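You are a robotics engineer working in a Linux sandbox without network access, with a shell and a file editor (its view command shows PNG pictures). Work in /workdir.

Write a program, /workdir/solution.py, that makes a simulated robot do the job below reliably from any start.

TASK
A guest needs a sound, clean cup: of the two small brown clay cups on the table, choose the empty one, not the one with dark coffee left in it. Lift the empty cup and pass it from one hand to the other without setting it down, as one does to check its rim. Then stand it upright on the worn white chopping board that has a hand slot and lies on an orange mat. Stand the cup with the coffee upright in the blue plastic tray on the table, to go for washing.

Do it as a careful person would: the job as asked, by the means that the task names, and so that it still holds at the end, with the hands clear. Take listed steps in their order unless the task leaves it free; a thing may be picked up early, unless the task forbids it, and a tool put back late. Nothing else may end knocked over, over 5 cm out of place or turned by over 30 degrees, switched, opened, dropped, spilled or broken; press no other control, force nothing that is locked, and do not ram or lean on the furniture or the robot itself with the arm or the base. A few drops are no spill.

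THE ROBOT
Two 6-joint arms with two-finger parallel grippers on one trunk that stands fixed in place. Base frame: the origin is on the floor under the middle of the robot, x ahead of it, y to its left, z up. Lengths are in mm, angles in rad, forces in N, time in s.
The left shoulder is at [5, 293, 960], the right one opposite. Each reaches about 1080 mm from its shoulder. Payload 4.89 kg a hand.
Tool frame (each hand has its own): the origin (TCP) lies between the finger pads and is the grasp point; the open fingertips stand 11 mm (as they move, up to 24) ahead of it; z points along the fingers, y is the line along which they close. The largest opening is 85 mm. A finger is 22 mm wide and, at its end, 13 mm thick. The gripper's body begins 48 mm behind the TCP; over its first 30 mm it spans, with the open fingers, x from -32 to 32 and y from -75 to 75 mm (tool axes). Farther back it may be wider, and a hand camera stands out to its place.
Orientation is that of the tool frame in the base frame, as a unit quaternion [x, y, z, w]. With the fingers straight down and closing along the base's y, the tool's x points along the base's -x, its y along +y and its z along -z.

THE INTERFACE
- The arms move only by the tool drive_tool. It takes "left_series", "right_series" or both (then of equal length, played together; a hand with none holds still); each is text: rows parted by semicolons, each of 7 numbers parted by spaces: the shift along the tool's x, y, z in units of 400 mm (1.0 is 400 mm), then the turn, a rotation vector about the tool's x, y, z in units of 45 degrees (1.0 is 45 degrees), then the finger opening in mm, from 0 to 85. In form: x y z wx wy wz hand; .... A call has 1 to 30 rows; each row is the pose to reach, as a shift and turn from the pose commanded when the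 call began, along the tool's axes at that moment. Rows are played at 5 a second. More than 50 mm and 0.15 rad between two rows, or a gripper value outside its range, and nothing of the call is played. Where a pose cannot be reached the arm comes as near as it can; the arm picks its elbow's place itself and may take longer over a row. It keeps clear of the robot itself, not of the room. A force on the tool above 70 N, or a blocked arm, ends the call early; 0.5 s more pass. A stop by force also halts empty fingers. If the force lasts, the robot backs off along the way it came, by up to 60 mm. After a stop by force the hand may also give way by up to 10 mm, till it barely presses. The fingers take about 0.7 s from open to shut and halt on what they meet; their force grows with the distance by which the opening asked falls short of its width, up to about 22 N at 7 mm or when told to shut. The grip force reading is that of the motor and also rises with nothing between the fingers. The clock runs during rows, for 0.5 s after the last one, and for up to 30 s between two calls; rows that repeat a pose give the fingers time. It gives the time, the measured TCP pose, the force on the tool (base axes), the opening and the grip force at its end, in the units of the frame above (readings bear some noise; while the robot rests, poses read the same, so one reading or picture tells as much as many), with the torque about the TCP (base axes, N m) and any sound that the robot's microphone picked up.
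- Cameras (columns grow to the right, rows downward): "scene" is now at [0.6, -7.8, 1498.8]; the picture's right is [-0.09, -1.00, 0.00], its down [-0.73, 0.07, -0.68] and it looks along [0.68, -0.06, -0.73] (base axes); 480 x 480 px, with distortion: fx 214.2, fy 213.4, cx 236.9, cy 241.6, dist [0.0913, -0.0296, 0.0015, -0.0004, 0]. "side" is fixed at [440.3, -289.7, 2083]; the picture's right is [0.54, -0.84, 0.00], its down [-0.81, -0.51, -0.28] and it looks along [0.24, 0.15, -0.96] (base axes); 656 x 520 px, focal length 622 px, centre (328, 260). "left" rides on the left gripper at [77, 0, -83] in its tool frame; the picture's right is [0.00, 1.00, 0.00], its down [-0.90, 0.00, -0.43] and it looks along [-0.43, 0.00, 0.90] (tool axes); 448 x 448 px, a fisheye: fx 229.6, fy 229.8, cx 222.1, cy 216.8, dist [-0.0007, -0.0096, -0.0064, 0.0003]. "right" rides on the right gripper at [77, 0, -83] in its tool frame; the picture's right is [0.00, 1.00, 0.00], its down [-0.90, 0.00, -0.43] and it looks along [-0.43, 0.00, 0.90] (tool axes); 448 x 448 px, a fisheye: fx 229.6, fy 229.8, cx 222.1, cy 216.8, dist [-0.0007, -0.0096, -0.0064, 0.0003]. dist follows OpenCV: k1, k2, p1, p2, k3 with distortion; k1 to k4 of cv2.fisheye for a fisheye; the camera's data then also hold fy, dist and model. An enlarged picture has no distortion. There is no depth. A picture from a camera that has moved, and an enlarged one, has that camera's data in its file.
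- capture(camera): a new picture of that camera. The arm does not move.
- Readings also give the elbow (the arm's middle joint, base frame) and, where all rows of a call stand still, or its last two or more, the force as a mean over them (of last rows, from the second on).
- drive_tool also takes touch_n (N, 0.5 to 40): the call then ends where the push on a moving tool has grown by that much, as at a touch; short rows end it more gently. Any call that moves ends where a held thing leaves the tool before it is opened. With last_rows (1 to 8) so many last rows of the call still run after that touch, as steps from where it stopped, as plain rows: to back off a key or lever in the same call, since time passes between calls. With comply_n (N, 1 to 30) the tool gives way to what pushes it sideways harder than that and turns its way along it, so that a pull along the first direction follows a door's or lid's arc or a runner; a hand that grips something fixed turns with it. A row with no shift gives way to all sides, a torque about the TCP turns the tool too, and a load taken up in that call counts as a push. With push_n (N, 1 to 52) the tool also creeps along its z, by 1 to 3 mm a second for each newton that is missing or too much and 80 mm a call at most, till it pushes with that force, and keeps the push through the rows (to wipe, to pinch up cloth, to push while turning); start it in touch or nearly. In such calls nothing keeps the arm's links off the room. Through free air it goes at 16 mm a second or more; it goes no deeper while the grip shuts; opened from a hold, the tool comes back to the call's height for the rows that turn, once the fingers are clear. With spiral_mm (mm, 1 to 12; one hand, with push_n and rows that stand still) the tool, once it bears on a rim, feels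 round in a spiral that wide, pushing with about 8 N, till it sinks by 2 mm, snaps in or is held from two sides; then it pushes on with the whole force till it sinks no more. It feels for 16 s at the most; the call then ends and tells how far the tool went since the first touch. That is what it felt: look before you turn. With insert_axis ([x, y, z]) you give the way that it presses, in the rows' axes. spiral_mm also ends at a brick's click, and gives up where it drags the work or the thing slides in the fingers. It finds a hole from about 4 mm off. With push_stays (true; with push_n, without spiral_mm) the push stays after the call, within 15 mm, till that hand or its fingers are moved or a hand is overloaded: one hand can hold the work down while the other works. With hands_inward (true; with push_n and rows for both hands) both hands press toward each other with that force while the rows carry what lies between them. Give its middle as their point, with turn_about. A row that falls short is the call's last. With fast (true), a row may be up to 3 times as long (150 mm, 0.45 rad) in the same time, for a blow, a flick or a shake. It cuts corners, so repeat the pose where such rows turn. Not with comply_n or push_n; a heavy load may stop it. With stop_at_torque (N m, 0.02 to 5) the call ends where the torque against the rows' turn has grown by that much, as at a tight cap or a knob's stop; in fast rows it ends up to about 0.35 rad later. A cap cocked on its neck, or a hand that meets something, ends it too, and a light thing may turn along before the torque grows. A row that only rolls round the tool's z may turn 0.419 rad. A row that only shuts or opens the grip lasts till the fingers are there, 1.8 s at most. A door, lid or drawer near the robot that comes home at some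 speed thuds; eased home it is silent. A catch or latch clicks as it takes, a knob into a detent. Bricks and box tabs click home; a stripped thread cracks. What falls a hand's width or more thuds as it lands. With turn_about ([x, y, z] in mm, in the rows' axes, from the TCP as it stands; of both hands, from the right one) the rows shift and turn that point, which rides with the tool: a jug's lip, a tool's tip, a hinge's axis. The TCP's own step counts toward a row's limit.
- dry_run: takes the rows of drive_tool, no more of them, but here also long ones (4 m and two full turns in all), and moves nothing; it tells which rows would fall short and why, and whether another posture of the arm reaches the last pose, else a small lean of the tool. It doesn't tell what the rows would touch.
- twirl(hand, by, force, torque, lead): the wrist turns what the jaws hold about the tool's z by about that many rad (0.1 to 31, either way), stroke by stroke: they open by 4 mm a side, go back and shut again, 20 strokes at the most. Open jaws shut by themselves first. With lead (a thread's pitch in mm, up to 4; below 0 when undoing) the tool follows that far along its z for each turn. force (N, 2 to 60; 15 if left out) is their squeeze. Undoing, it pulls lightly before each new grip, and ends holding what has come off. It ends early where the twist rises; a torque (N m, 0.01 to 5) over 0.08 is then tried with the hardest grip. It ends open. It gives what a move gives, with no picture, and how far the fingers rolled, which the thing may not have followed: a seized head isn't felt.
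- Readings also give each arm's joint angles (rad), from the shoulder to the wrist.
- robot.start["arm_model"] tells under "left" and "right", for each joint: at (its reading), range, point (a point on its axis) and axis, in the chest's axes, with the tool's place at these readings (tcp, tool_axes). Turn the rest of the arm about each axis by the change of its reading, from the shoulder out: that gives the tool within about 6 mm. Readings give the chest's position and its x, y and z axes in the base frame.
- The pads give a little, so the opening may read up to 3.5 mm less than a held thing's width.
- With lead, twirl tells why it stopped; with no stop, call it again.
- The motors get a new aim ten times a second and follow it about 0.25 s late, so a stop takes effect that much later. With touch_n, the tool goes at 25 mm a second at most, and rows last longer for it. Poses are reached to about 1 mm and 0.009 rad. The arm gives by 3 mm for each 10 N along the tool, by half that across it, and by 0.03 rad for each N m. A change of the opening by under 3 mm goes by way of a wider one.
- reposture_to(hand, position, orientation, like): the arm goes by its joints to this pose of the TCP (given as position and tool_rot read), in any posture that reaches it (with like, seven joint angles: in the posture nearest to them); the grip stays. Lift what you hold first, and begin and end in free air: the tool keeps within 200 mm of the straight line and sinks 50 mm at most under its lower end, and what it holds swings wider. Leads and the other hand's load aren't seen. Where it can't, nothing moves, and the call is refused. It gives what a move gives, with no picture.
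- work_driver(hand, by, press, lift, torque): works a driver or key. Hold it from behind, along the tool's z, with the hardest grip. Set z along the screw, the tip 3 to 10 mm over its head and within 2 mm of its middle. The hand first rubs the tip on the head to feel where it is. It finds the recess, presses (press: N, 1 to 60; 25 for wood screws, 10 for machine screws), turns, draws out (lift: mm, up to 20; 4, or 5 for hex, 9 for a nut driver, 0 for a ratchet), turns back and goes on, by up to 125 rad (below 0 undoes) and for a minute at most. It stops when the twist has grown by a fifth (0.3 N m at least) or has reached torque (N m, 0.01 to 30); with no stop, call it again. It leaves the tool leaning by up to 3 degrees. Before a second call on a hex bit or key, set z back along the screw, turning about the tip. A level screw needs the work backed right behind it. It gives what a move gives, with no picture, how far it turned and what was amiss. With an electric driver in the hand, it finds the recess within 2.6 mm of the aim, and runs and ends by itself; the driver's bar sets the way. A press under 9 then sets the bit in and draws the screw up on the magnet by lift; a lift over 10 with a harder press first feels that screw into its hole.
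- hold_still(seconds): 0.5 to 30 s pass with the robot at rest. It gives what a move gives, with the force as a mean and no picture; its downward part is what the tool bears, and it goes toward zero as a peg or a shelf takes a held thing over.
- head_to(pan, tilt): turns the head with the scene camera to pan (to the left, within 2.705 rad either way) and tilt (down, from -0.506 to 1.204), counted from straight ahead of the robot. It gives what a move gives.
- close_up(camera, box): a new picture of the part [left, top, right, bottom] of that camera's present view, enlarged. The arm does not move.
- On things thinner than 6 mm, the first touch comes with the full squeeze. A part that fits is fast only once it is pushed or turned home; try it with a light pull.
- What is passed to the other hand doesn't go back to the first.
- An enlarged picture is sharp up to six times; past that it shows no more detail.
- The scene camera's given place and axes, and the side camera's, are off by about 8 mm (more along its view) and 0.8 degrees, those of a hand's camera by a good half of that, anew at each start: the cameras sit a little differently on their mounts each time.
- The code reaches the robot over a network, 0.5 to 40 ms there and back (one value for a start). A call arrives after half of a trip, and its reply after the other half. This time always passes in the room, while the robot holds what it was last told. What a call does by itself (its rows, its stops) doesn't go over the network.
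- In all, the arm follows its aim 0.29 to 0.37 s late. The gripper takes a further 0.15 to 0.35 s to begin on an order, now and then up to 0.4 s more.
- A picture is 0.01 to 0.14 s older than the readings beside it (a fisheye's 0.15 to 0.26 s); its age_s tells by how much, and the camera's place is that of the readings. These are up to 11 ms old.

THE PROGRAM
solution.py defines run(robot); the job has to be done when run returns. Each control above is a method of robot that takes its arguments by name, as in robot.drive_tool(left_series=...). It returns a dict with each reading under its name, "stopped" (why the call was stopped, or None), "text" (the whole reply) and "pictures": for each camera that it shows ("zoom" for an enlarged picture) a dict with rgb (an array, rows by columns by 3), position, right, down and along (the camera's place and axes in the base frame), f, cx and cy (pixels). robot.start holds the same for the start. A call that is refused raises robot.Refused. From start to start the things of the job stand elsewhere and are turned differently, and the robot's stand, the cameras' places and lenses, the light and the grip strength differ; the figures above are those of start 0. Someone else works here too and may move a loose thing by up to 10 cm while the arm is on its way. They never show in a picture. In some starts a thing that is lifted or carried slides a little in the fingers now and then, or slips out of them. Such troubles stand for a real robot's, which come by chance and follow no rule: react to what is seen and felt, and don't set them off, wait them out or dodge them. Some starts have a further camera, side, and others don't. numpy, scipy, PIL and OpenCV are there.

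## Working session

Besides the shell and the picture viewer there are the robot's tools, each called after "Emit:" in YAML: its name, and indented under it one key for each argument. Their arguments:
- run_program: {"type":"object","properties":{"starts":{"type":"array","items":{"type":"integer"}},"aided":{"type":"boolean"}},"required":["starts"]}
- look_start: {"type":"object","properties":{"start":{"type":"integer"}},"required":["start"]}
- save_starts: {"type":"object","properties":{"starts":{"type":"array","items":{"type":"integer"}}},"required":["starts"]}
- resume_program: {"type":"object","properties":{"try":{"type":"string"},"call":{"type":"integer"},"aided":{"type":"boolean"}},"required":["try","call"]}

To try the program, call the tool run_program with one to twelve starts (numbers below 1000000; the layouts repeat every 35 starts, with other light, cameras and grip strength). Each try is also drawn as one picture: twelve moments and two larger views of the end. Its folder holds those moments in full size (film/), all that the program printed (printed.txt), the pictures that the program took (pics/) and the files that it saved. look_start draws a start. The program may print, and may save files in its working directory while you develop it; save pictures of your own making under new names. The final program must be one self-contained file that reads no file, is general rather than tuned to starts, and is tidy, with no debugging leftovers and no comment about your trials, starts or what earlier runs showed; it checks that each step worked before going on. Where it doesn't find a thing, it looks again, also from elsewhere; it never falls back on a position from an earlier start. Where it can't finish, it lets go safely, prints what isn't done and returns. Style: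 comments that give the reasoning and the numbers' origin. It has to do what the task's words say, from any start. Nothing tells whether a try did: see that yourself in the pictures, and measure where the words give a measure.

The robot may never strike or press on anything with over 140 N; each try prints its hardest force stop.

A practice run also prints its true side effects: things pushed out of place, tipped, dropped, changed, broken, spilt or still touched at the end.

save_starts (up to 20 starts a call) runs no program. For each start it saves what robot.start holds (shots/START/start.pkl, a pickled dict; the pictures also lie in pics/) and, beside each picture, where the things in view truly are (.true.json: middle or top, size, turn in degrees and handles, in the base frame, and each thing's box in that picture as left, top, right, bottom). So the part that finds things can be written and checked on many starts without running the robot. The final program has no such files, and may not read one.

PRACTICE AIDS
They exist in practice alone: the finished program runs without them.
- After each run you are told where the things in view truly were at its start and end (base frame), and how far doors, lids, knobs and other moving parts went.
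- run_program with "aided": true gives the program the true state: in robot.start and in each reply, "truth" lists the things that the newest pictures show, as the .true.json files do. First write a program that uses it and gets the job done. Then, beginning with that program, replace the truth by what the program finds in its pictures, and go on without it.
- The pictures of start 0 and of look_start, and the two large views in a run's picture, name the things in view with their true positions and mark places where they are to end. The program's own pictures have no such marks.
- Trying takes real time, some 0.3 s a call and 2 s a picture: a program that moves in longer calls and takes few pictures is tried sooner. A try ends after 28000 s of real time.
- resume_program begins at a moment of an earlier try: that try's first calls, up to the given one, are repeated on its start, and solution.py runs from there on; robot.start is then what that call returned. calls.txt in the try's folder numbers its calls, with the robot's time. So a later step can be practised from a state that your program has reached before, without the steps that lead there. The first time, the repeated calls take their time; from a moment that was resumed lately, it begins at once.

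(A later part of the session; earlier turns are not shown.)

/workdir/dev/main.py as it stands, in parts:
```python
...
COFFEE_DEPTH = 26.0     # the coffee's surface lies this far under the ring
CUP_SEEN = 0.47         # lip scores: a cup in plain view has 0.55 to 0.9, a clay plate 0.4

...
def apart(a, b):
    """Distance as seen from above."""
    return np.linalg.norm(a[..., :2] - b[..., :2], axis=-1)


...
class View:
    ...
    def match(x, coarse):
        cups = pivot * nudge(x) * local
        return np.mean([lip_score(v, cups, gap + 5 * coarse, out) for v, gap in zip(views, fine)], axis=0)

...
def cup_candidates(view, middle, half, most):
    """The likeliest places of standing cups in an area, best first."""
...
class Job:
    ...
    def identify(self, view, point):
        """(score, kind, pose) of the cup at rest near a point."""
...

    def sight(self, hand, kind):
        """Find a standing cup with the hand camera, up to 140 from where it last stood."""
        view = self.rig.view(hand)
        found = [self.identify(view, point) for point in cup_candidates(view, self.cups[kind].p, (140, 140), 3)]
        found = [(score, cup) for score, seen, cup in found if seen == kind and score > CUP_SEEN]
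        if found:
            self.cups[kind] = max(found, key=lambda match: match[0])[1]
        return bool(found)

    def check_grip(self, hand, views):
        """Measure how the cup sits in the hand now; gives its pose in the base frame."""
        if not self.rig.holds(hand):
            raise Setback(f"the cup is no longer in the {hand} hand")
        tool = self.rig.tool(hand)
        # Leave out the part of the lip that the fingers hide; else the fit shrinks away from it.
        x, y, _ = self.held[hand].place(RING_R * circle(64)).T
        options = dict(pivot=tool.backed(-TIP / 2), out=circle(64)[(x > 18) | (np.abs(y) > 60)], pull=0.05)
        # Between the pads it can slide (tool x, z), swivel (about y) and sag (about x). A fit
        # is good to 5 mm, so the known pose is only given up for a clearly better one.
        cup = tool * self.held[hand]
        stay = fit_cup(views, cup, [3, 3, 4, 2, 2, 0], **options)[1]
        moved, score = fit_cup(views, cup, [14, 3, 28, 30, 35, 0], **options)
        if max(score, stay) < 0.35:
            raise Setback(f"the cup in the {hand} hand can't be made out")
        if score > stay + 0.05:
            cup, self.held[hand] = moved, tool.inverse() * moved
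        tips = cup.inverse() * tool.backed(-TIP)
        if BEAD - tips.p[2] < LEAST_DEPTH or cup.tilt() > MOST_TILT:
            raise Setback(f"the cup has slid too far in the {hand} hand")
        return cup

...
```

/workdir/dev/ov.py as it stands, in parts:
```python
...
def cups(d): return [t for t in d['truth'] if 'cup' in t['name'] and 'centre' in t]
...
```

```bash
cd /workdir; cat dev/debug.py; cat dev/lg.py; ls runs
```

```text
# ================= development wrapper (not part of the final program)
import pickle, sys, functools, traceback
np.set_printoptions(precision=1, suppress=True, linewidth=220)
_log = None; _S = {'n': 0, 'truth': [], 'job': None, 'things': {}}
def L(*a): print(*a, file=_log, flush=True)
def _cups(): return [t for t in _S['truth'] if 'cup' in t['name'] and 'centre' in t]
def _err(cup):
    c = _cups()
    if not c: return ''
    mid = cup.p - 23 * cup.R[:, 2]
    t = min(c, key=lambda t: np.linalg.norm(np.array(t['centre']) - mid))
    return f"err {mid - np.array(t['centre'])} tilt {cup.tilt():.1f}/{t['tilt']}"
class _Robot:
    def __init__(s, r): s.r = r; s.start = r.start; s.Refused = r.Refused; s.last = r.start
    def __getattr__(s, name):
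        def call(**kw):
            out = getattr(s.r, name)(**kw); _S['n'] += 1
            if out.get('truth'): _S['truth'] = out['truth']
            if name in ('capture', 'close_up'):
                cam, p = next(iter(out['pictures'].items())); job = _S['job']
                where = [f.name for f in traceback.extract_stack() if f.name in ('calibrate','survey','approach','pick','hand_over','deliver','take','sight')]
                pickle.dump((p, {**{k: v for k, v in s.last.items() if k not in ('pictures', 'arm_model')}, 'truth': _S['truth'], 'cam': cam, 'where': where,
                    'mount': {h: (m.p, m.R) for h, m in job.rig.mount.items()}, 'held': {h: (m.p, m.R) for h, m in job.held.items()},
                    'cups': {h: m.p for h, m in job.cups.items()}}), open(f"p{_S['n']:03d}_{cam}.pkl", 'wb'))
            elif 'time' in out:
                s.last = out
                hs = [h for h in SIDE if h + '_series' in kw]
                snd = [l for l in out['text'].split('\n') if 'sound' in l or 'heard' in l or 'microphone' in l]
                L(f"    #{_S['n']} t{out['time']}", ' '.join(f"{h[0]}{np.array(out[h+'_position']).round().astype(int)} w{out[h+'_grip_width']} g{out[h+'_finger_force']:.0f} F{np.array(out[h+'_force'])}" for h in hs),
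                  ' '.join(f"{[int(x) for x in t['centre']]}t{t['tilt']}" for t in _cups()), 'touch' if 'touch_n' in kw else '', str(out['stopped'] or '')[:90], snd or '')
            return out
        return call
def _wrap(owner, name, after):
    f = owner[name] if isinstance(owner, dict) else getattr(owner, name)
    @functools.wraps(f)
    def g(*a, **k):
        r = f(*a, **k); after(r, *a); return r
    if isinstance(owner, dict): owner[name] = g
    else: setattr(owner, name, g)
def _enter(name):
    f = getattr(Job, name)
    def g(self, *a, **k):
        _S['job'] = self; L('>', name, *[x for x in a if isinstance(x, (str, float))])
        try: return f(self, *a, **k)
        except Setback as e: L('!!', name, e); raise
    setattr(Job, name, g)
for _n in ('survey', 'pick', 'take', 'hand_over', 'deliver', 'lower', 'free_hands', 'work'): _enter(_n)
_wrap(globals(), 'mount_error', lambda r, *a: L('  mount', r[0].p, 'q%.2f' % r[1]))
_Q = []
_wrap(globals(), 'fit_cup', lambda r, *a: _Q.append('%.2f' % r[1]))
_wrap(Job, 'identify', lambda r, *a: L('  id', r[1], r[2].p, _err(r[2]), 'q%.2f' % r[0]))
_wrap(Job, 'survey', lambda r, s: L('  surveyed', [(k, _err(c)) for k, c in s.cups.items()]))
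def _stand(r, s, *a):
    t = [np.array(t.get('centre', t.get('top'))) for t in _S['truth'] if s.name in t['name']]
    L('  stand', s.name, r[0].p, 'err', (r[0].p - t[0])[:2] if t else '', 'q%.2f' % r[1], *a)
_fit = Stand.fit
def _f(s, *a):
    r = _fit(s, *a); _Q.append('%.2f' % r[1]); return r
Stand.fit = _f
_wrap(Stand, 'follow', lambda r, s, *a: _stand((s.pose, float(_Q[-1])), s, _Q[-2]))
_wrap(Stand, 'search', lambda r, s, *a: s.pose and _stand((s.pose, float(_Q[-1])), s, 'search'))
_cg = Job.check_grip
def _g(s, h, v):
    try: return _cg(s, h, v)
    finally:
        c = s.rig.tool(h) * s.held[h]; L('  grip', h, len(v), _err(c), 'depth %.0f' % (BEAD - (c.inverse() * s.rig.tool(h).backed(-TIP)).p[2]), _Q[-2:])
Job.check_grip = _g
_wrap(Job, 'choose_pinch', lambda r, s, *a: L('  bearing %.0f' % bearing_of(r, Pose([0, 0, 0]))))
_run = run
def run(robot):
    global _log
    _log = open('log.txt', 'w'); _S['truth'] = robot.start.get('truth') or []
    L('grip', robot.start['left_finger_force'], 'cams', list(robot.start['pictures']))
    _run(_Robot(robot))
import sys,re,glob
# short digest of a run's log
for r in sys.argv[1:]:
    for d in sorted(glob.glob(r)):
        L=open(d+'/log.txt').read().split('\n'); print('==',d,[l for l in L if l.startswith('    #')][-1].split()[:2])
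        ids=[l for l in L if l.startswith('  id')]; 
        def err(l): return [float(x) for x in re.search(r'err \[([^\]]*)\]',l).group(1).split()] if 'err [' in l else [0,0,0]
        t=[float(l.split('q')[-1]) for l in ids if sum(x*x for x in err(l))<55**2]; f=[float(l.split('q')[-1]) for l in ids if sum(x*x for x in err(l))>=55**2]
        g=[l for l in L if l.startswith('  grip ')]
        print('  true q',sorted(t)[:3],'false q',sorted(f)[-2:],'grip err max %.0f'%max([sum(x*x for x in err(l))**.5 for l in g] or [0]),'min depth',min([int(re.search(r'depth (-?\d+)',l).group(1)) for l in g] or [0]),
          'max tilt',max([int(x) for l in L if l.startswith('    #') for x in re.findall(r'\]t(\d+)',l)] or [0]),'stand err %.0f'%max([sum(x*x for x in err(l))**.5 for l in L if l.startswith('  stand') and 'search' not in l] or [0]))
        for l in L:
            if l.startswith('!!') or 'sound' in l: print('  ',l[:170])
003_start0
004_start0
005_start0
006_start1
006_start2
006_start3
006_start4
006_start5
006_start6
007_start1
007_start2
008_start1
009_start10
009_start11
009_start12
009_start7
009_start8
009_start9
010_start11
011_start11
012_start11
012_start12
012_start7
```

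```bash
cd /workdir; sed -n 340,550p dev/main.py
```

```text
        def score(x, coarse):
            poses, gap = guess * nudge(x), 5 + 25 * coarse
            return (evidence(poses.place(edge - gap * out)) + evidence(poses.place(fill))
                    - evidence(poses.place(edge + gap * out))) / 3

        x = best_fit(score, np.array(reach, float), first=4000 if max(reach) > 20 else 300)
        return guess * nudge(x), score(x[None], 0.3)[0]

    def search(self, view):
        """Look for it, by its own colour, all over the work zone."""
        pose, score = self.fit(view, Pose([*ZONE_MIDDLE, self.edge_z]), [*ZONE_HALF, 0, 0, 0, 90], self.warmths)
        if score > 0.5:
            self.pose = pose
        return score > 0.5

    def follow(self, view, gain):
        """Find it near its last place, with a hand camera; True if it is in view.

        The last place is given up for one that scores more by the gain. Close to, the camera
        bleaches the tray, so all that is pale counts as its own colour.
        """
        pale = (-1.0, 0.15)
        stay = self.fit(view, self.pose, [8, 8, 0, 0, 0, 1], pale)[1]
        pose, score = self.fit(view, self.pose, [130, 130, 0, 0, 0, 40], pale)
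        if score > max(stay + gain, 0.35):
            self.pose = pose
        return max(score, stay) > 0.25


# ---------------------------------------------------------------- the robot

class Rig:
    """The robot's arms and cameras, in poses of the base frame."""

    def __init__(self, robot):
        self.robot, self.reading = robot, robot.start
        self.opening = dict.fromkeys(SIDE, 85.0)
        self.mount = {}

    def tool(self, hand):
        return Pose(self.reading[hand + "_position"],
                    Rotation.from_quat(self.reading[hand + "_tool_rot"]).as_matrix())

    def width(self, hand):
        return self.reading[hand + "_grip_width"]

    def holds(self, hand):
        return self.opening[hand] == 0 and self.width(hand) > WALL_WIDTHS[0]

    def way(self, hand, goal):
        """The shift and rotation vector (rad) from the tool to goals, in the tool's axes."""
        step = self.tool(hand).inverse() * goal
        return np.concatenate([step.p, Rotation.from_matrix(step.R).as_rotvec()], axis=-1)

    def series(self, rows):
        """For each hand its rows of ways, as the robot's text."""
        units = np.repeat([400, np.pi / 4], 3)
        return {hand + "_series": ";".join(" ".join(f"{v:.5f}" for v in [*way / units, self.opening[hand]])
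                                           for way in ways) for hand, ways in rows.items()}

    def drive(self, rows, **options):
        self.reading = self.robot.drive_tool(**self.series(rows), **options)
        return self.reading["stopped"]

    def play(self, rows):
        stopped = self.drive(rows)
        if stopped:
            raise Setback(f"a move was stopped ({stopped})")

    def reaches(self, hand, goal):
        rows = {hand: np.outer([0.25, 0.5, 0.75, 1], self.way(hand, goal))}
        return "every row is in reach" in self.robot.dry_run(**self.series(rows))["text"]

    def move(self, goals, speed=140.0, within=8.0):
        """Go straight to the goals and stand still for the next picture."""
        for _ in range(4):
            ways = {hand: self.way(hand, goal) for hand, goal in goals.items()}
            # Rows play at 5 a second. Easing makes the longest 1.6 times the mean, so a mean of
            # 28 mm or 0.085 rad stays under the limits; what 28 rows can't cover is left over.
            need = max(max(np.linalg.norm(w[:3]) / (speed / 5), np.linalg.norm(w[3:]) / 0.085)
                       for w in ways.values())
            shares = eased(int(np.clip(np.ceil(need), 2, 28))) * 28 / max(need, 28)
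            self.play({hand: np.outer(shares, way) for hand, way in ways.items()})
            left = [self.way(hand, goal) for hand, goal in goals.items()]
            miss = max(max(np.linalg.norm(w[:3]), 100 * np.linalg.norm(w[3:])) for w in left)
            if miss < within:
                return
        if miss > 8:
            raise Setback(f"a pose was missed by {miss:.0f} mm")

    def feel(self, hand, goal, speed, force):
        """Creep to the goal; True if a touch (or the loss of the load) ended the move."""
        way = self.way(hand, goal)
        need = max(np.linalg.norm(way[:3]) / (speed / 5), np.linalg.norm(way[3:]) / 0.05)
        count = int(np.clip(np.ceil(need), 2, 28))
        shares = np.minimum(np.arange(1, count + 2) / count, 1)
        return bool(self.drive({hand: np.outer(shares, way)}, touch_n=force))

    def fingers(self, hand, opening):
        """Six still rows cover the gripper's delay (0.75 s at most) and most of its stroke."""
        self.opening[hand] = opening
        self.drive({hand: np.zeros((6, 6))})

    def view(self, camera):
        view = View(self.robot.capture(camera=camera)["pictures"][camera])
        if camera in self.mount:
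            view.pose = view.pose * self.mount[camera]
        return view

    def enlarged(self, scene, point):
        """A close-up from the scene camera of about 260 mm round a point."""
        u, v = scene.pixels(point)
        half = 130 * scene.lens["f"] / np.linalg.norm(point - scene.pose.p)
        u, v = np.clip([u, v], half, np.array(scene.rgb.shape[1::-1]) - half - 1)
        box = [int(u - half), int(v - half), int(u + half), int(v + half)]
        return View(self.robot.close_up(camera="scene", box=box)["pictures"]["zoom"])


# ---------------------------------------------------------------- the job

class Job:
    def __init__(self, robot):
        self.rig = Rig(robot)
        # Sizes, the heights of the outline and of the floor over the table, the range of warmth.
        self.board = Stand("chopping board", (450, 270), 11, 11, (-0.035, 0.15))
        self.tray = Stand("tray", (310, 290), 29, 4, (-1.0, -0.035))
        self.goal = {EMPTY: self.board, COFFEE: self.tray}
        self.cups = {}      # where each cup was last seen standing
        self.held = {}      # for each hand that holds a cup: the cup's pose in the tool frame
        self.passed = False
        self.todo = [EMPTY, COFFEE]

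    # ---- the table

    def floor_under(self, point):
        """The height of what a cup stands on there."""
        return max([TABLE_Z] + [s.floor_z for s in self.goal.values() if s.pose and s.margin(point) > 0])

    def standing(self, point):
        return Pose([*point[:2], self.floor_under(point) + LIP_Z])

    def ground(self, kind, points):
        """The height of the tallest thing that this cup would meet over each point."""
        near = FOOT_R + 22      # twice the error of a fitted outline, added to the foot
        z = np.full(len(points), TABLE_Z)
        for stand in self.goal.values():
            margin = stand.margin(points)
            # The tray's wall, rim and rounded foot together, is 15 wide.
            z = np.maximum(z, np.select([margin > near + 15, margin > -near], [stand.floor_z, stand.edge_z]))
        for other in (cup for k, cup in self.cups.items() if k != kind):
            z = np.maximum(z, (apart(points, other.p) < 2 * LIP_R + 12) * (other.p[2] + BEAD))
        return z

    def arrived(self, kind):
        """Whether the cup stands upright and wholly inside its goal, clear of the tray's wall."""
        cup = self.cups.get(kind)
        return (cup is not None and (kind == COFFEE or self.passed) and cup.tilt() < 8
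                and self.goal[kind].margin(cup.p) > LIP_R + 20)

    # ---- looking

    def calibrate(self):
        """Correct the hand cameras, which sit up to 12 mm off, by the view of their fingers."""
        rig, shots = self.rig, {hand: [] for hand in SIDE}
        # Something dark behind a finger spoils the fit (0.75 when clear); elsewhere it is gone.
        for shift in ([0, 0, 0], [60, 0, 0], [60, -120, 0]):
            hands = [hand for hand in SIDE if hand not in rig.mount]
            if not hands:
                return
            rig.move({h: parked(h).shifted(np.multiply(shift, [1, SIDE[h], 1])) for h in hands})
            for hand in hands:
                shots[hand].append(mount_error(rig.view(hand), rig.tool(hand)))
                error, score = max(shots[hand], key=lambda shot: shot[1])
                if score > 0.62 or len(shots[hand]) == 3:
                    rig.mount[hand] = error

    def identify(self, view, point):
        """(score, kind, pose) of the cup at rest near a point."""
        guess, eye = self.standing(point), view.pose.p
        # The camera's errors shift the cup along the line of sight by up to 6% from afar.
        distance = np.linalg.norm(guess.p - eye)
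        sight = Pose(guess.p, Rotation.align_vectors([guess.p - eye], [UP])[0].as_matrix())
        cup, score = fit_cup([view], guess, [14, 14, 0.06 * distance, 0, 0, 0], sight, 0.01)
        if score < 0.55 and any(abs(s.margin(point)) < LIP_R for s in self.goal.values() if s.pose):
            # A cup that slipped may lean on the tray's wall or the board's edge.
            leaning, better = fit_cup([view], guess, [25, 25, 20, 28, 28, 0], pull=0.01)
            if better > max(score + 0.15, 0.55):
                return better, kind_of(view, leaning), leaning
        ray = cup.p - eye
        return score, kind_of(view, cup), Pose(eye + ray * (guess.p[2] - eye[2]) / ray[2])

    def survey(self):
        """Find the board, the tray and the cups; failing that, look again from elsewhere."""
        rig, stands, best = self.rig, list(self.goal.values()), {}
        rig.move({hand: parked(hand) for hand in SIDE})
        seen_at = {}

        def look(view, middle, half, enlarge):
            for stand in [s for s in stands if s not in seen_at and s.search(view)]:
                seen_at[stand] = stand.pose.p
            for point in cup_candidates(view, middle, half, 5):
                # Two cups as sure as this leave no doubt about the fainter candidates.
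                if len(best) < 2 or min(score for score, _, _ in best.values()) < 0.6:
                    score, kind, cup = self.identify(rig.enlarged(view, point) if enlarge else view, point)
                    if score > best.get(kind, [CUP_SEEN])[0]:
                        best[kind] = score, cup, enlarge
            return [s.name for s in stands if s not in seen_at] + [k for k in self.todo if k not in best]

        for pan in (0.0, 0.4, -0.4):
            rig.reading = rig.robot.head_to(pan=pan, tilt=0.7)      # 0.7 rad centres the table
            missing = look(rig.view("scene"), ZONE_MIDDLE, ZONE_HALF, True)
```

```bash
cd /workdir; for d in runs/012_start11 runs/012_start12 runs/012_start7; do echo == $d; grep -E '^  id|^>|stand|surveyed' $d/log.txt | cut -c1-150 | head -70; done
```

```text
== runs/012_start11
> work
> survey
  stand chopping board [728.7 379.9 911. ] err [4.7 6.9] q0.96 search
  stand tray [ 698.2 -398.   929. ] err [-1.8 12. ] q0.77 search
  id empty cup [711.2 -20.3 949. ] err [-0.8  5.7  0. ] tilt 0.0/0 q0.69
  id coffee cup [ 749.2 -142.3  949. ] err [-1.8  6.7  0. ] tilt 0.0/0 q0.67
  stand tray [ 692.  -414.6  929. ] err [-8.  -4.6] q0.84 0.69
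  stand chopping board [725.3 366.8 911. ] err [ 1.3 -6.2] q0.92 0.76
  surveyed [('empty cup', 'err [-5.6 -9.3  0. ] tilt 0.0/0'), ('coffee cup', 'err [-7.1 -8.8  0. ] tilt 0.0/0')]
> pick right empty cup -18.0 65.0
  id empty cup [708.3 -25.8 949. ] err [-3.7  0.2  0. ] tilt 0.0/0 q0.75
  id empty cup [881.4 -21.5 949. ] err [169.4   4.5   0. ] tilt 0.0/0 q0.33
  id coffee cup [ 750.3 -146.8  949. ] err [-0.7  2.2  0. ] tilt 0.0/0 q0.40
  id empty cup [708.3 -25.5 949. ] err [-3.7  0.5  0. ] tilt 0.0/0 q0.58
  id empty cup [872.5 -17.1 949. ] err [160.5   8.9   0. ] tilt 0.0/0 q0.52
  id coffee cup [ 751.5 -141.7  949. ] err [0.5 7.3 0. ] tilt 0.0/0 q0.37
> take right
> hand_over right left
> take left
> deliver left empty cup
  stand chopping board [725.3 366.8 911. ] err [ 1.3 -6.2] q0.25 0.26
  stand chopping board [725.3 366.8 911. ] err [ 1.3 -6.2] q0.26 0.26
  stand chopping board [725.3 366.8 911. ] err [ 1.3 -6.2] q0.33 0.31
  stand chopping board [725.3 366.8 911. ] err [ 1.3 -6.2] q0.47 0.49
  stand chopping board [725.3 366.8 911. ] err [ 1.3 -6.2] q0.63 0.68
> lower left
  id empty cup [724.2 367.7 960. ] err [0.2 0.7 0. ] tilt 0.0/0 q0.90
> survey
  stand chopping board [728.8 380.2 911. ] err [4.8 7.2] q0.91 search
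  stand tray [ 698.1 -397.6  929. ] err [-1.9 12.4] q0.79 search
  id empty cup [725.5 370.9 960. ] err [1.5 3.9 0. ] tilt 0.0/0 q0.85
  id coffee cup [ 747.8 -141.4  949. ] err [-3.2  7.6  0. ] tilt 0.0/0 q0.70
  stand tray [ 693.8 -415.7  929. ] err [-6.2 -5.7] q0.78 0.63
  stand chopping board [725.3 366.9 911. ] err [ 1.3 -6.1] q0.79 0.58
  surveyed [('empty cup', 'err [-2.  -9.5  0. ] tilt 0.0/0'), ('coffee cup', 'err [-7.3 -9.   0. ] tilt 0.0/0')]
> pick right coffee cup 0.0 15.0
  id coffee cup [ 749.2 -147.6  949. ] err [-1.8  1.4  0. ] tilt 0.0/0 q0.74
  id coffee cup [ 749.4 -148.4  949. ] err [-1.6  0.6  0. ] tilt 0.0/0 q0.58
  id empty cup [910.4 -40.2 949. ] err [159.4 108.8   0. ] tilt 0.0/0 q0.52
> take right
> deliver right coffee cup
  stand tray [ 693.8 -415.7  929. ] err [-6.2 -5.7] q0.19 0.14
  stand tray [ 693.8 -415.7  929. ] err [-6.2 -5.7] q0.24 0.15
  stand tray [ 693.8 -415.7  929. ] err [-6.2 -5.7] q0.59 0.59
  stand tray [ 703.9 -410.1  929. ] err [ 3.9 -0.1] q0.56 0.42
> lower right
  id coffee cup [ 693.8 -416.2  953. ] err [-0.2  0.8  0. ] tilt 0.0/0 q0.85
> survey
  stand chopping board [729.  380.3 911. ] err [5.  7.3] q0.91 search
  stand tray [ 698.1 -397.2  929. ] err [-1.9 12.8] q0.74 search
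  id empty cup [725.4 370.8 960. ] err [1.4 3.8 0. ] tilt 0.0/0 q0.86
  id coffee cup [ 689.5 -404.2  953. ] err [-4.5 12.8  0. ] tilt 0.0/0 q0.93
  stand tray [ 694.6 -410.5  929. ] err [-5.4 -0.5] q0.77 0.50
  stand chopping board [724.2 367.4 911. ] err [ 0.2 -5.6] q0.80 0.65
  surveyed [('empty cup', 'err [-3.3 -9.1  0. ] tilt 0.0/0'), ('coffee cup', 'err [-8.  -0.4  0. ] tilt 0.0/0')]
== runs/012_start12
> work
> survey
  stand chopping board [674.6 309.5 911. ] err [  0.6 -13.5] q1.00 search
  stand tray [ 653.1 -474.5  929. ] err [  3.1 -14.5] q0.66 search
  id empty cup [569.4 -90.7 949. ] err [ 1.4 -9.7  0. ] tilt 0.0/0 q0.67
  id coffee cup [ 717.4 -134.3  949. ] err [  3.4 -10.3   0. ] tilt 0.0/0 q0.75
  stand tray [ 644.8 -462.3  929. ] err [-5.2 -2.3] q0.71 0.68
  stand chopping board [674.4 327.3 911. ] err [0.4 4.3] q0.94 0.53
  surveyed [('empty cup', 'err [-2.9  5.2  0. ] tilt 0.0/0'), ('coffee cup', 'err [-1.4  4.3  0. ] tilt 0.0/0')]
> pick right empty cup -18.0 65.0
  id empty cup [567.1 -80.5 949. ] err [-0.9  0.5  0. ] tilt 0.0/0 q0.65
  id empty cup [567.3 -82.  949. ] err [-0.7 -1.   0. ] tilt 0.0/0 q0.69
> take right
> hand_over right left
> take left
> deliver left empty cup
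  stand chopping board [674.4 327.3 911. ] err [0.4 4.3] q0.30 0.30
  stand chopping board [674.4 327.3 911. ] err [0.4 4.3] q0.27 0.25
  stand chopping board [674.4 327.3 911. ] err [0.4 4.3] q0.33 0.29
  stand chopping board [674.4 327.3 911. ] err [0.4 4.3] q0.49 0.51
  stand chopping board [674.4 327.3 911. ] err [0.4 4.3] q0.71 0.71
> lower left
  id empty cup [671.8 330.  960. ] err [-0.2  2.   0. ] tilt 0.0/0 q0.90
> survey
  stand chopping board [674.9 309.1 911. ] err [  0.9 -13.9] q0.96 search
  stand tray [ 649.4 -469.7  929. ] err [-0.6 -9.7] q0.62 search
  id empty cup [669.4 315.2 960. ] err [ -2.6 -12.8   0. ] tilt 0.0/0 q0.86
  id coffee cup [ 717.4 -134.4  949. ] err [  3.4 -10.4   0. ] tilt 0.0/0 q0.76
  stand tray [ 647.5 -461.6  929. ] err [-2.5 -1.6] q0.67 0.54
  stand chopping board [677.1 323.2 911. ] err [3.1 0.2] q0.89 0.46
  surveyed [('empty cup', 'err [-0.4  1.3  0. ] tilt 0.0/0'), ('coffee cup', 'err [3.2 0.3 0. ] tilt 0.0/0')]
> pick right coffee cup 0.0 15.0
  id coffee cup [ 713. -125.  949.] err [-1. -1.  0.] tilt 0.0/0 q0.80
  id empty cup [869.6 -84.1 949. ] err [155.6  39.9   0. ] tilt 0.0/0 q0.42
  id coffee cup [ 712.9 -123.4  949. ] err [-1.1  0.6  0. ] tilt 0.0/0 q0.62
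  id empty cup [866.4 -78.8 949. ] err [152.4  45.2   0. ] tilt 0.0/0 q0.49
> take right
> deliver right coffee cup
  stand tray [ 647.5 -461.6  929. ] err [-2.5 -1.6] q0.11 0.05
  stand tray [ 647.5 -461.6  929. ] err [-2.5 -1.6] q0.17 0.09
  stand tray [ 647.5 -461.6  929. ] err [-2.5 -1.6] q0.21 0.18
  stand tray [ 647.5 -461.6  929. ] err [-2.5 -1.6] q0.53 0.53
  stand tray [ 647.5 -461.6  929. ] err [-2.5 -1.6] q0.56 0.59
> lower right
  id coffee cup [ 645.8 -462.8  953. ] err [-0.2 -0.8  0. ] tilt 0.0/0 q0.89
> survey
  stand chopping board [674.8 310.  911. ] err [  0.8 -13. ] q0.96 search
  stand tray [ 653.  -467.7  929. ] err [ 3.  -7.7] q0.58 search
  id empty cup [669.2 314.9 960. ] err [ -2.8 -13.1   0. ] tilt 0.0/0 q0.87
  id coffee cup [ 654.8 -476.2  953. ] err [  8.8 -14.2   0. ] tilt 0.0/0 q0.97
  stand tray [ 646.9 -456.8  929. ] err [-3.1  3.2] q0.64 0.51
  stand chopping board [678.1 321.7 911. ] err [ 4.1 -1.3] q0.85 0.46
  surveyed [('empty cup', 'err [ 0.5 -1.4  0. ] tilt 0.0/0'), ('coffee cup', 'err [ 2.8 -3.2  0. ] tilt 0.0/0')]
== runs/012_start7
> work
> survey
  stand chopping board [716.5 376.5 911. ] err [-7.5  3.5] q0.96 search
  stand tray [ 665.6 -367.4  929. ] err [-19.4  -6.4] q0.67 search
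  id empty cup [600.4  45.2 949. ] err [-3.6  0.2  0. ] tilt 0.0/0 q0.79
  id coffee cup [795.2 -27.  949. ] err [-1.8 -4.   0. ] tilt 0.0/0 q0.58
  id coffee cup [937.9 -42.7 949. ] err [140.9 -19.7   0. ] tilt 0.0/0 q0.34
  id empty cup [753.5 762.9 949. ] err [149.5 717.9   0. ] tilt 0.0/0 q0.13
  id empty cup [886.7  17.2 949. ] err [89.7 40.2  0. ] tilt 0.0/0 q0.21
  stand tray [ 665.6 -367.4  929. ] err [-19.4  -6.4] q0.62 0.63
  stand chopping board [721.5 377.3 911. ] err [-2.5  4.3] q0.91 0.89
  surveyed [('empty cup', 'err [-0.8  0.6  0. ] tilt 0.0/0'), ('coffee cup', 'err [ 0.5 -3.7  0. ] tilt 0.0/0')]
> pick right empty cup -18.0 65.0
  id empty cup [601.5  44.5 949. ] err [-2.5 -0.5  0. ] tilt 0.0/0 q0.80
  id empty cup [601.2  44.  949. ] err [-2.8 -1.   0. ] tilt 0.0/0 q0.66
> take right
> free_hands
> lower right
> survey
  stand chopping board [716.7 376.4 911. ] err [-7.3  3.4] q0.97 search
  stand tray [ 668.3 -369.1  929. ] err [-16.7  -8.1] q0.66 search
  id empty cup [598.9  54.  949. ] err [-5.1  1.   0. ] tilt 0.0/0 q0.84
  id coffee cup [792.8 -21.7 949. ] err [-4.2  1.3  0. ] tilt 0.0/0 q0.59
  id coffee cup [934.8 -46.4 949. ] err [137.8 -23.4   0. ] tilt 0.0/0 q0.33
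  id empty cup [759.  763.1 949. ] err [155.  710.1   0. ] tilt 0.0/0 q0.19
  id empty cup [886.9  16.7 949. ] err [89.9 39.7  0. ] tilt 0.0/0 q0.24
  stand tray [ 663.6 -360.9  929. ] err [-21.4   0.1] q0.63 0.37
  stand chopping board [722.7 376.9 911. ] err [-1.3  3.9] q0.91 0.90
  surveyed [('empty cup', 'err [-3.7  4.9  0. ] tilt 0.0/0'), ('coffee cup', 'err [-3.9  5.9  0. ] tilt 0.0/0')]
> pick right empty cup -18.0 65.0
  id empty cup [602.5  53.9 949. ] err [-1.5  0.9  0. ] tilt 0.0/0 q0.74
  id empty cup [656.2  22.  949. ] err [-3.8  2.   0. ] tilt 0.0/0 q0.49
  id empty cup [656.9  21.7 949. ] err [-3.1  1.7  0. ] tilt 0.0/0 q0.61
  id empty cup [791.1 -23.6 949. ] err [-5.9 -0.6  0. ] tilt 0.0/0 q0.32
  id empty cup [656.6  19.8 949. ] err [-3.4 -0.2  0. ] tilt 0.0/0 q0.70
  id empty cup [785.6 -23.1 949. ] err [-11.4  -0.1   0. ] tilt 0.0/0 q0.29
> take right
> hand_over right left
> take left
> deliver left empty cup
  stand chopping board [722.7 376.9 911. ] err [-1.3  3.9] q0.36 0.37
  stand chopping board [722.7 376.9 911. ] err [-1.3  3.9] q0.33 0.32
  stand chopping board [722.7 376.9 911. ] err [-1.3  3.9] q0.37 0.36
  stand chopping board [722.7 376.9 911. ] err [-1.3  3.9] q0.60 0.61
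  stand chopping board [722.7 376.9 911. ] err [-1.3  3.9] q0.75 0.81
> lower left
  id empty cup [721.1 379.  960. ] err [-0.9  1.   0. ] tilt 0.0/0 q0.89
> survey
  stand chopping board [716.6 376.1 911. ] err [-7.4  3.1] q0.91 search
  stand tray [ 666.  -370.8  929. ] err [-19.   -9.8] q0.61 search
  id empty cup [713.1 379.8 960. ] err [-8.9  1.8  0. ] tilt 0.0/0 q0.79
  id coffee cup [794.5 -22.3 949. ] err [-2.5  0.7  0. ] tilt 0.0/0 q0.63
  stand tray [ 669.9 -363.8  929. ] err [-15.1  -2.8] q0.60 0.45
  stand chopping board [718.8 373.8 911. ] err [-5.2  0.8] q0.75 0.75
  surveyed [('empty cup', 'err [-6.6 -0.5  0. ] tilt 0.0/0'), ('coffee cup', 'err [0.6 3.4 0. ] tilt 0.0/0')]
> pick right coffee cup 0.0 15.0
  id coffee cup [794.6 -22.5 949. ] err [-2.4  0.5  0. ] tilt 0.0/0 q0.67
  id empty cup [939.7 -35.1 949. ] err [142.7 -12.1   0. ] tilt 0.0/0 q0.39
  id coffee cup [795.  -23.3 949. ] err [-2.  -0.3  0. ] tilt 0.0/0 q0.51
  id empty cup [935.2 -12.5 949. ] err [138.2  10.5   0. ] tilt 0.0/0 q0.43
> take right
> deliver right coffee cup
  stand tray [ 669.9 -363.8  929. ] err [-15.1  -2.8] q0.12 0.06
  stand tray [ 669.9 -363.8  929. ] err [-15.1  -2.8] q0.15 -0.01
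  stand tray [ 669.9 -363.8  929. ] err [-15.1  -2.8] q0.22 0.13
  stand tray [ 669.9 -363.8  929. ] err [-15.1  -2.8] q0.47 0.44
  stand tray [ 669.9 -363.8  929. ] err [-15.1  -2.8] q0.49 0.42
> lower right
  id coffee cup [ 671.4 -363.7  953. ] err [0.4 0.3 0. ] tilt 0.0/0 q0.90
> survey
```

```bash
cd /workdir; cat dev/pk.py; ls runs/012_start11 | head -60; grep -n -B3 -A3 'q0.52' runs/012_start11/log.txt | cut -c1-160
```

```text
import sys,pickle,cv2,numpy as np
out,cols,sz=sys.argv[1],int(sys.argv[2]),int(sys.argv[3]); ims=[]
for f in sys.argv[4:]:
    im=pickle.load(open(f,'rb'))[0]['rgb'][...,::-1]; im=cv2.resize(im,(sz,sz),interpolation=cv2.INTER_AREA).copy(); cv2.putText(im,f[5:-4],(3,14),0,.45,(0,255,0),1); ims.append(im)
while len(ims)%cols: ims.append(np.zeros((sz,sz,3),np.uint8))
cv2.imwrite(out,np.vstack([np.hstack(ims[i:i+cols]) for i in range(0,len(ims),cols)]))
calls.txt
film
film.png
log.txt
p002_left.pkl
p003_right.pkl
p006_scene.pkl
p007_zoom.pkl
p008_zoom.pkl
p009_right.pkl
p010_left.pkl
p013_right.pkl
p015_right.pkl
p020_right.pkl
p022_right.pkl
p024_right.pkl
p025_left.pkl
p027_right.pkl
p028_left.pkl
p032_left.pkl
p033_right.pkl
p037_left.pkl
p039_left.pkl
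p041_left.pkl
p043_left.pkl
p045_left.pkl
p049_left.pkl
p052_scene.pkl
p053_zoom.pkl
p054_zoom.pkl
p055_right.pkl
p056_left.pkl
p059_right.pkl
p061_right.pkl
p066_right.pkl
p067_right.pkl
p069_right.pkl
p071_right.pkl
p073_right.pkl
p077_right.pkl
p080_scene.pkl
p081_zoom.pkl
p082_zoom.pkl
p083_right.pkl
p084_left.pkl
pics
printed.txt
solution.py
21-  id coffee cup [ 750.3 -146.8  949. ] err [-0.7  2.2  0. ] tilt 0.0/0 q0.40
22-    #14 t16.8 r[649 -57 995] w31.9 g0 F[ 0.2 -0.4 -0.3] [712, -26, 926]t0 [751, -149, 926]t0   
23-  id empty cup [708.3 -25.5 949. ] err [-3.7  0.5  0. ] tilt 0.0/0 q0.58
24:  id empty cup [872.5 -17.1 949. ] err [160.5   8.9   0. ] tilt 0.0/0 q0.52
25-  id coffee cup [ 751.5 -141.7  949. ] err [0.5 7.3 0. ] tilt 0.0/0 q0.37
26-> take right
27-    #16 t21.5 r[674 -55 945] w31.9 g0 F[ 0.1  0.1 -0.6] [712, -26, 926]t0 [751, -149, 926]t0 touch  
--
80-  id coffee cup [ 749.2 -147.6  949. ] err [-1.8  1.4  0. ] tilt 0.0/0 q0.74
81-    #60 t95.2 r[ 684 -147  998] w31.6 g0 F[-0.3  0.8 -0.1] [724, 367, 937]t0 [751, -149, 926]t0   
82-  id coffee cup [ 749.4 -148.4  949. ] err [-1.6  0.6  0. ] tilt 0.0/0 q0.58
83:  id empty cup [910.4 -40.2 949. ] err [159.4 108.8   0. ] tilt 0.0/0 q0.52
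84-> take right
85-    #62 t99.4 r[ 703 -148  952] w31.6 g0 F[-0.3  0.1 -0.6] [724, 367, 937]t0 [751, -149, 926]t0 touch  
86-    #63 t100.8 r[ 701 -149  951] w31.6 g0 F[-0.3 -0.2  0.8] [724, 367, 937]t0 [751, -149, 926]t0   
```

```bash
cd /workdir; python dev/pk.py dev/m.png 2 600 runs/012_start11/p013_right.pkl runs/012_start11/p015_right.pkl runs/012_start11/p059_right.pkl runs/012_start11/p061_right.pkl
```

```text
(no output)
```

View /workdir/dev/m.png

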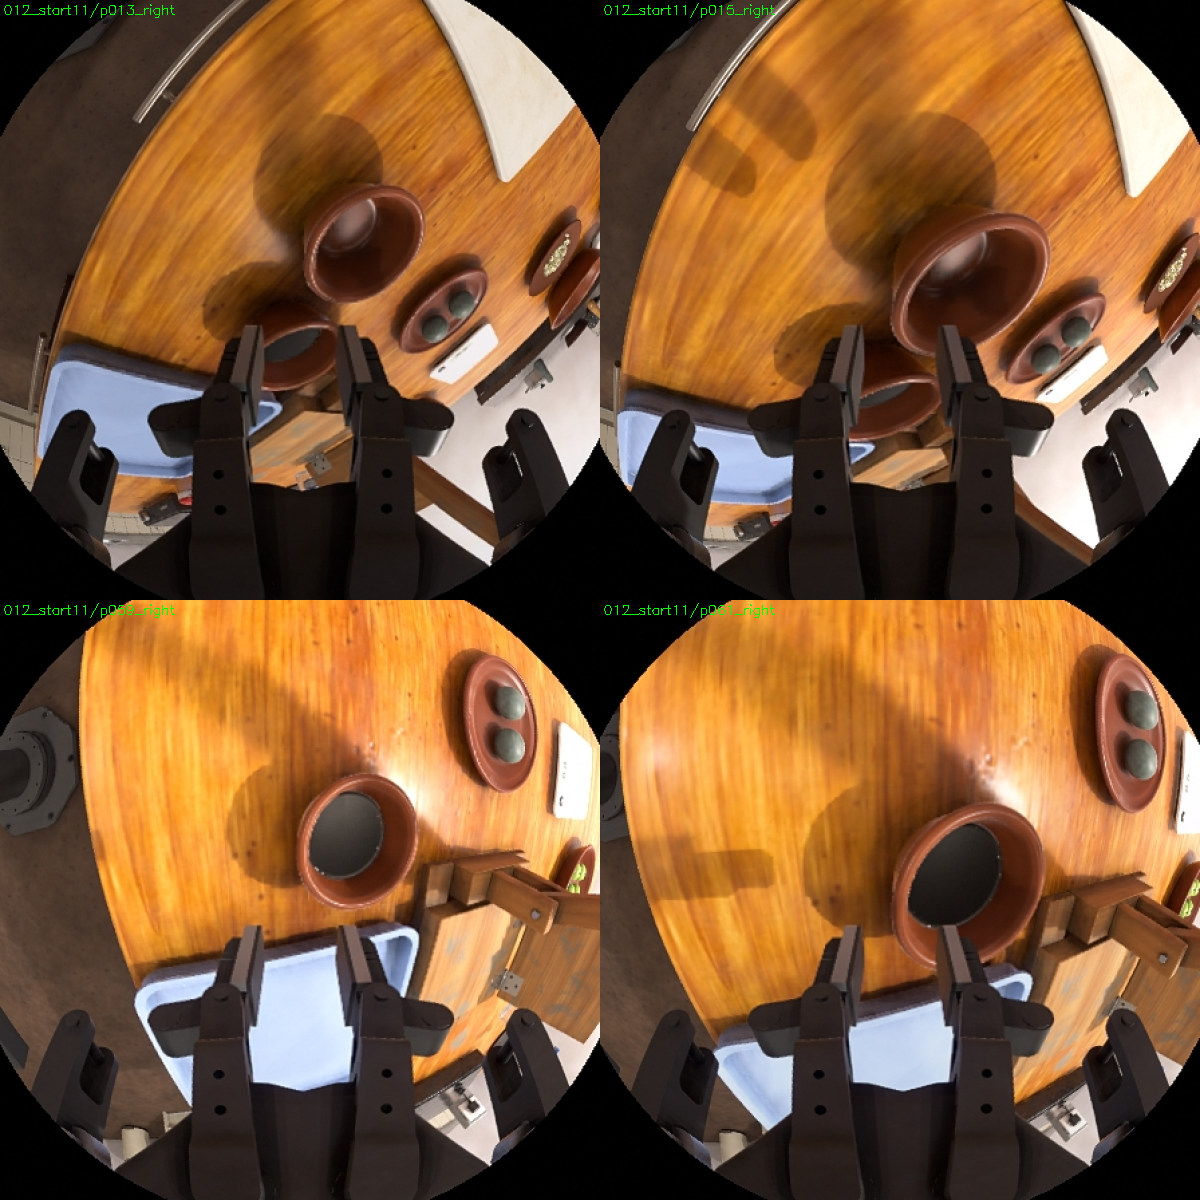

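```bash
cd /workdir; python - <<'E'
import re
s=open('dev/main.py').read()
old=s[s.index('    def sight(self, hand, kind):'):s.index('    def check_grip(self')]
new='''    def sight(self, hand, kind):
        """Find a standing cup with the hand camera: it may be moved by 100, and misjudged by 25."""
        view, last, found = self.rig.view(hand), self.cups[kind].p, []
        for point in cup_candidates(view, last, (125, 125), 3):
            score, seen, cup = self.identify(view, point)
            if seen == kind and score > CUP_SEEN and apart(cup.p, last) < 125:
                # Seen from low down, a plate further off can pass for a cup, so nearness counts too.
                found.append((score - apart(cup.p, last) / 600, cup))
        if found:
            self.cups[kind] = max(found, key=lambda match: match[0])[1]
        return bool(found)

'''
s=s.replace(old,new)
s=s.replace("# lip scores: a cup in plain view has 0.55 to 0.9, a clay plate 0.4","# lip scores: a cup in plain view has 0.5 to 0.9, a plate from above 0.35")
open('dev/main.py','w').write(s)
E
cat dev/main.py dev/debug.py > solution.py; python -c "import ast;ast.parse(open('solution.py').read())"
```

```text
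(no output)
```

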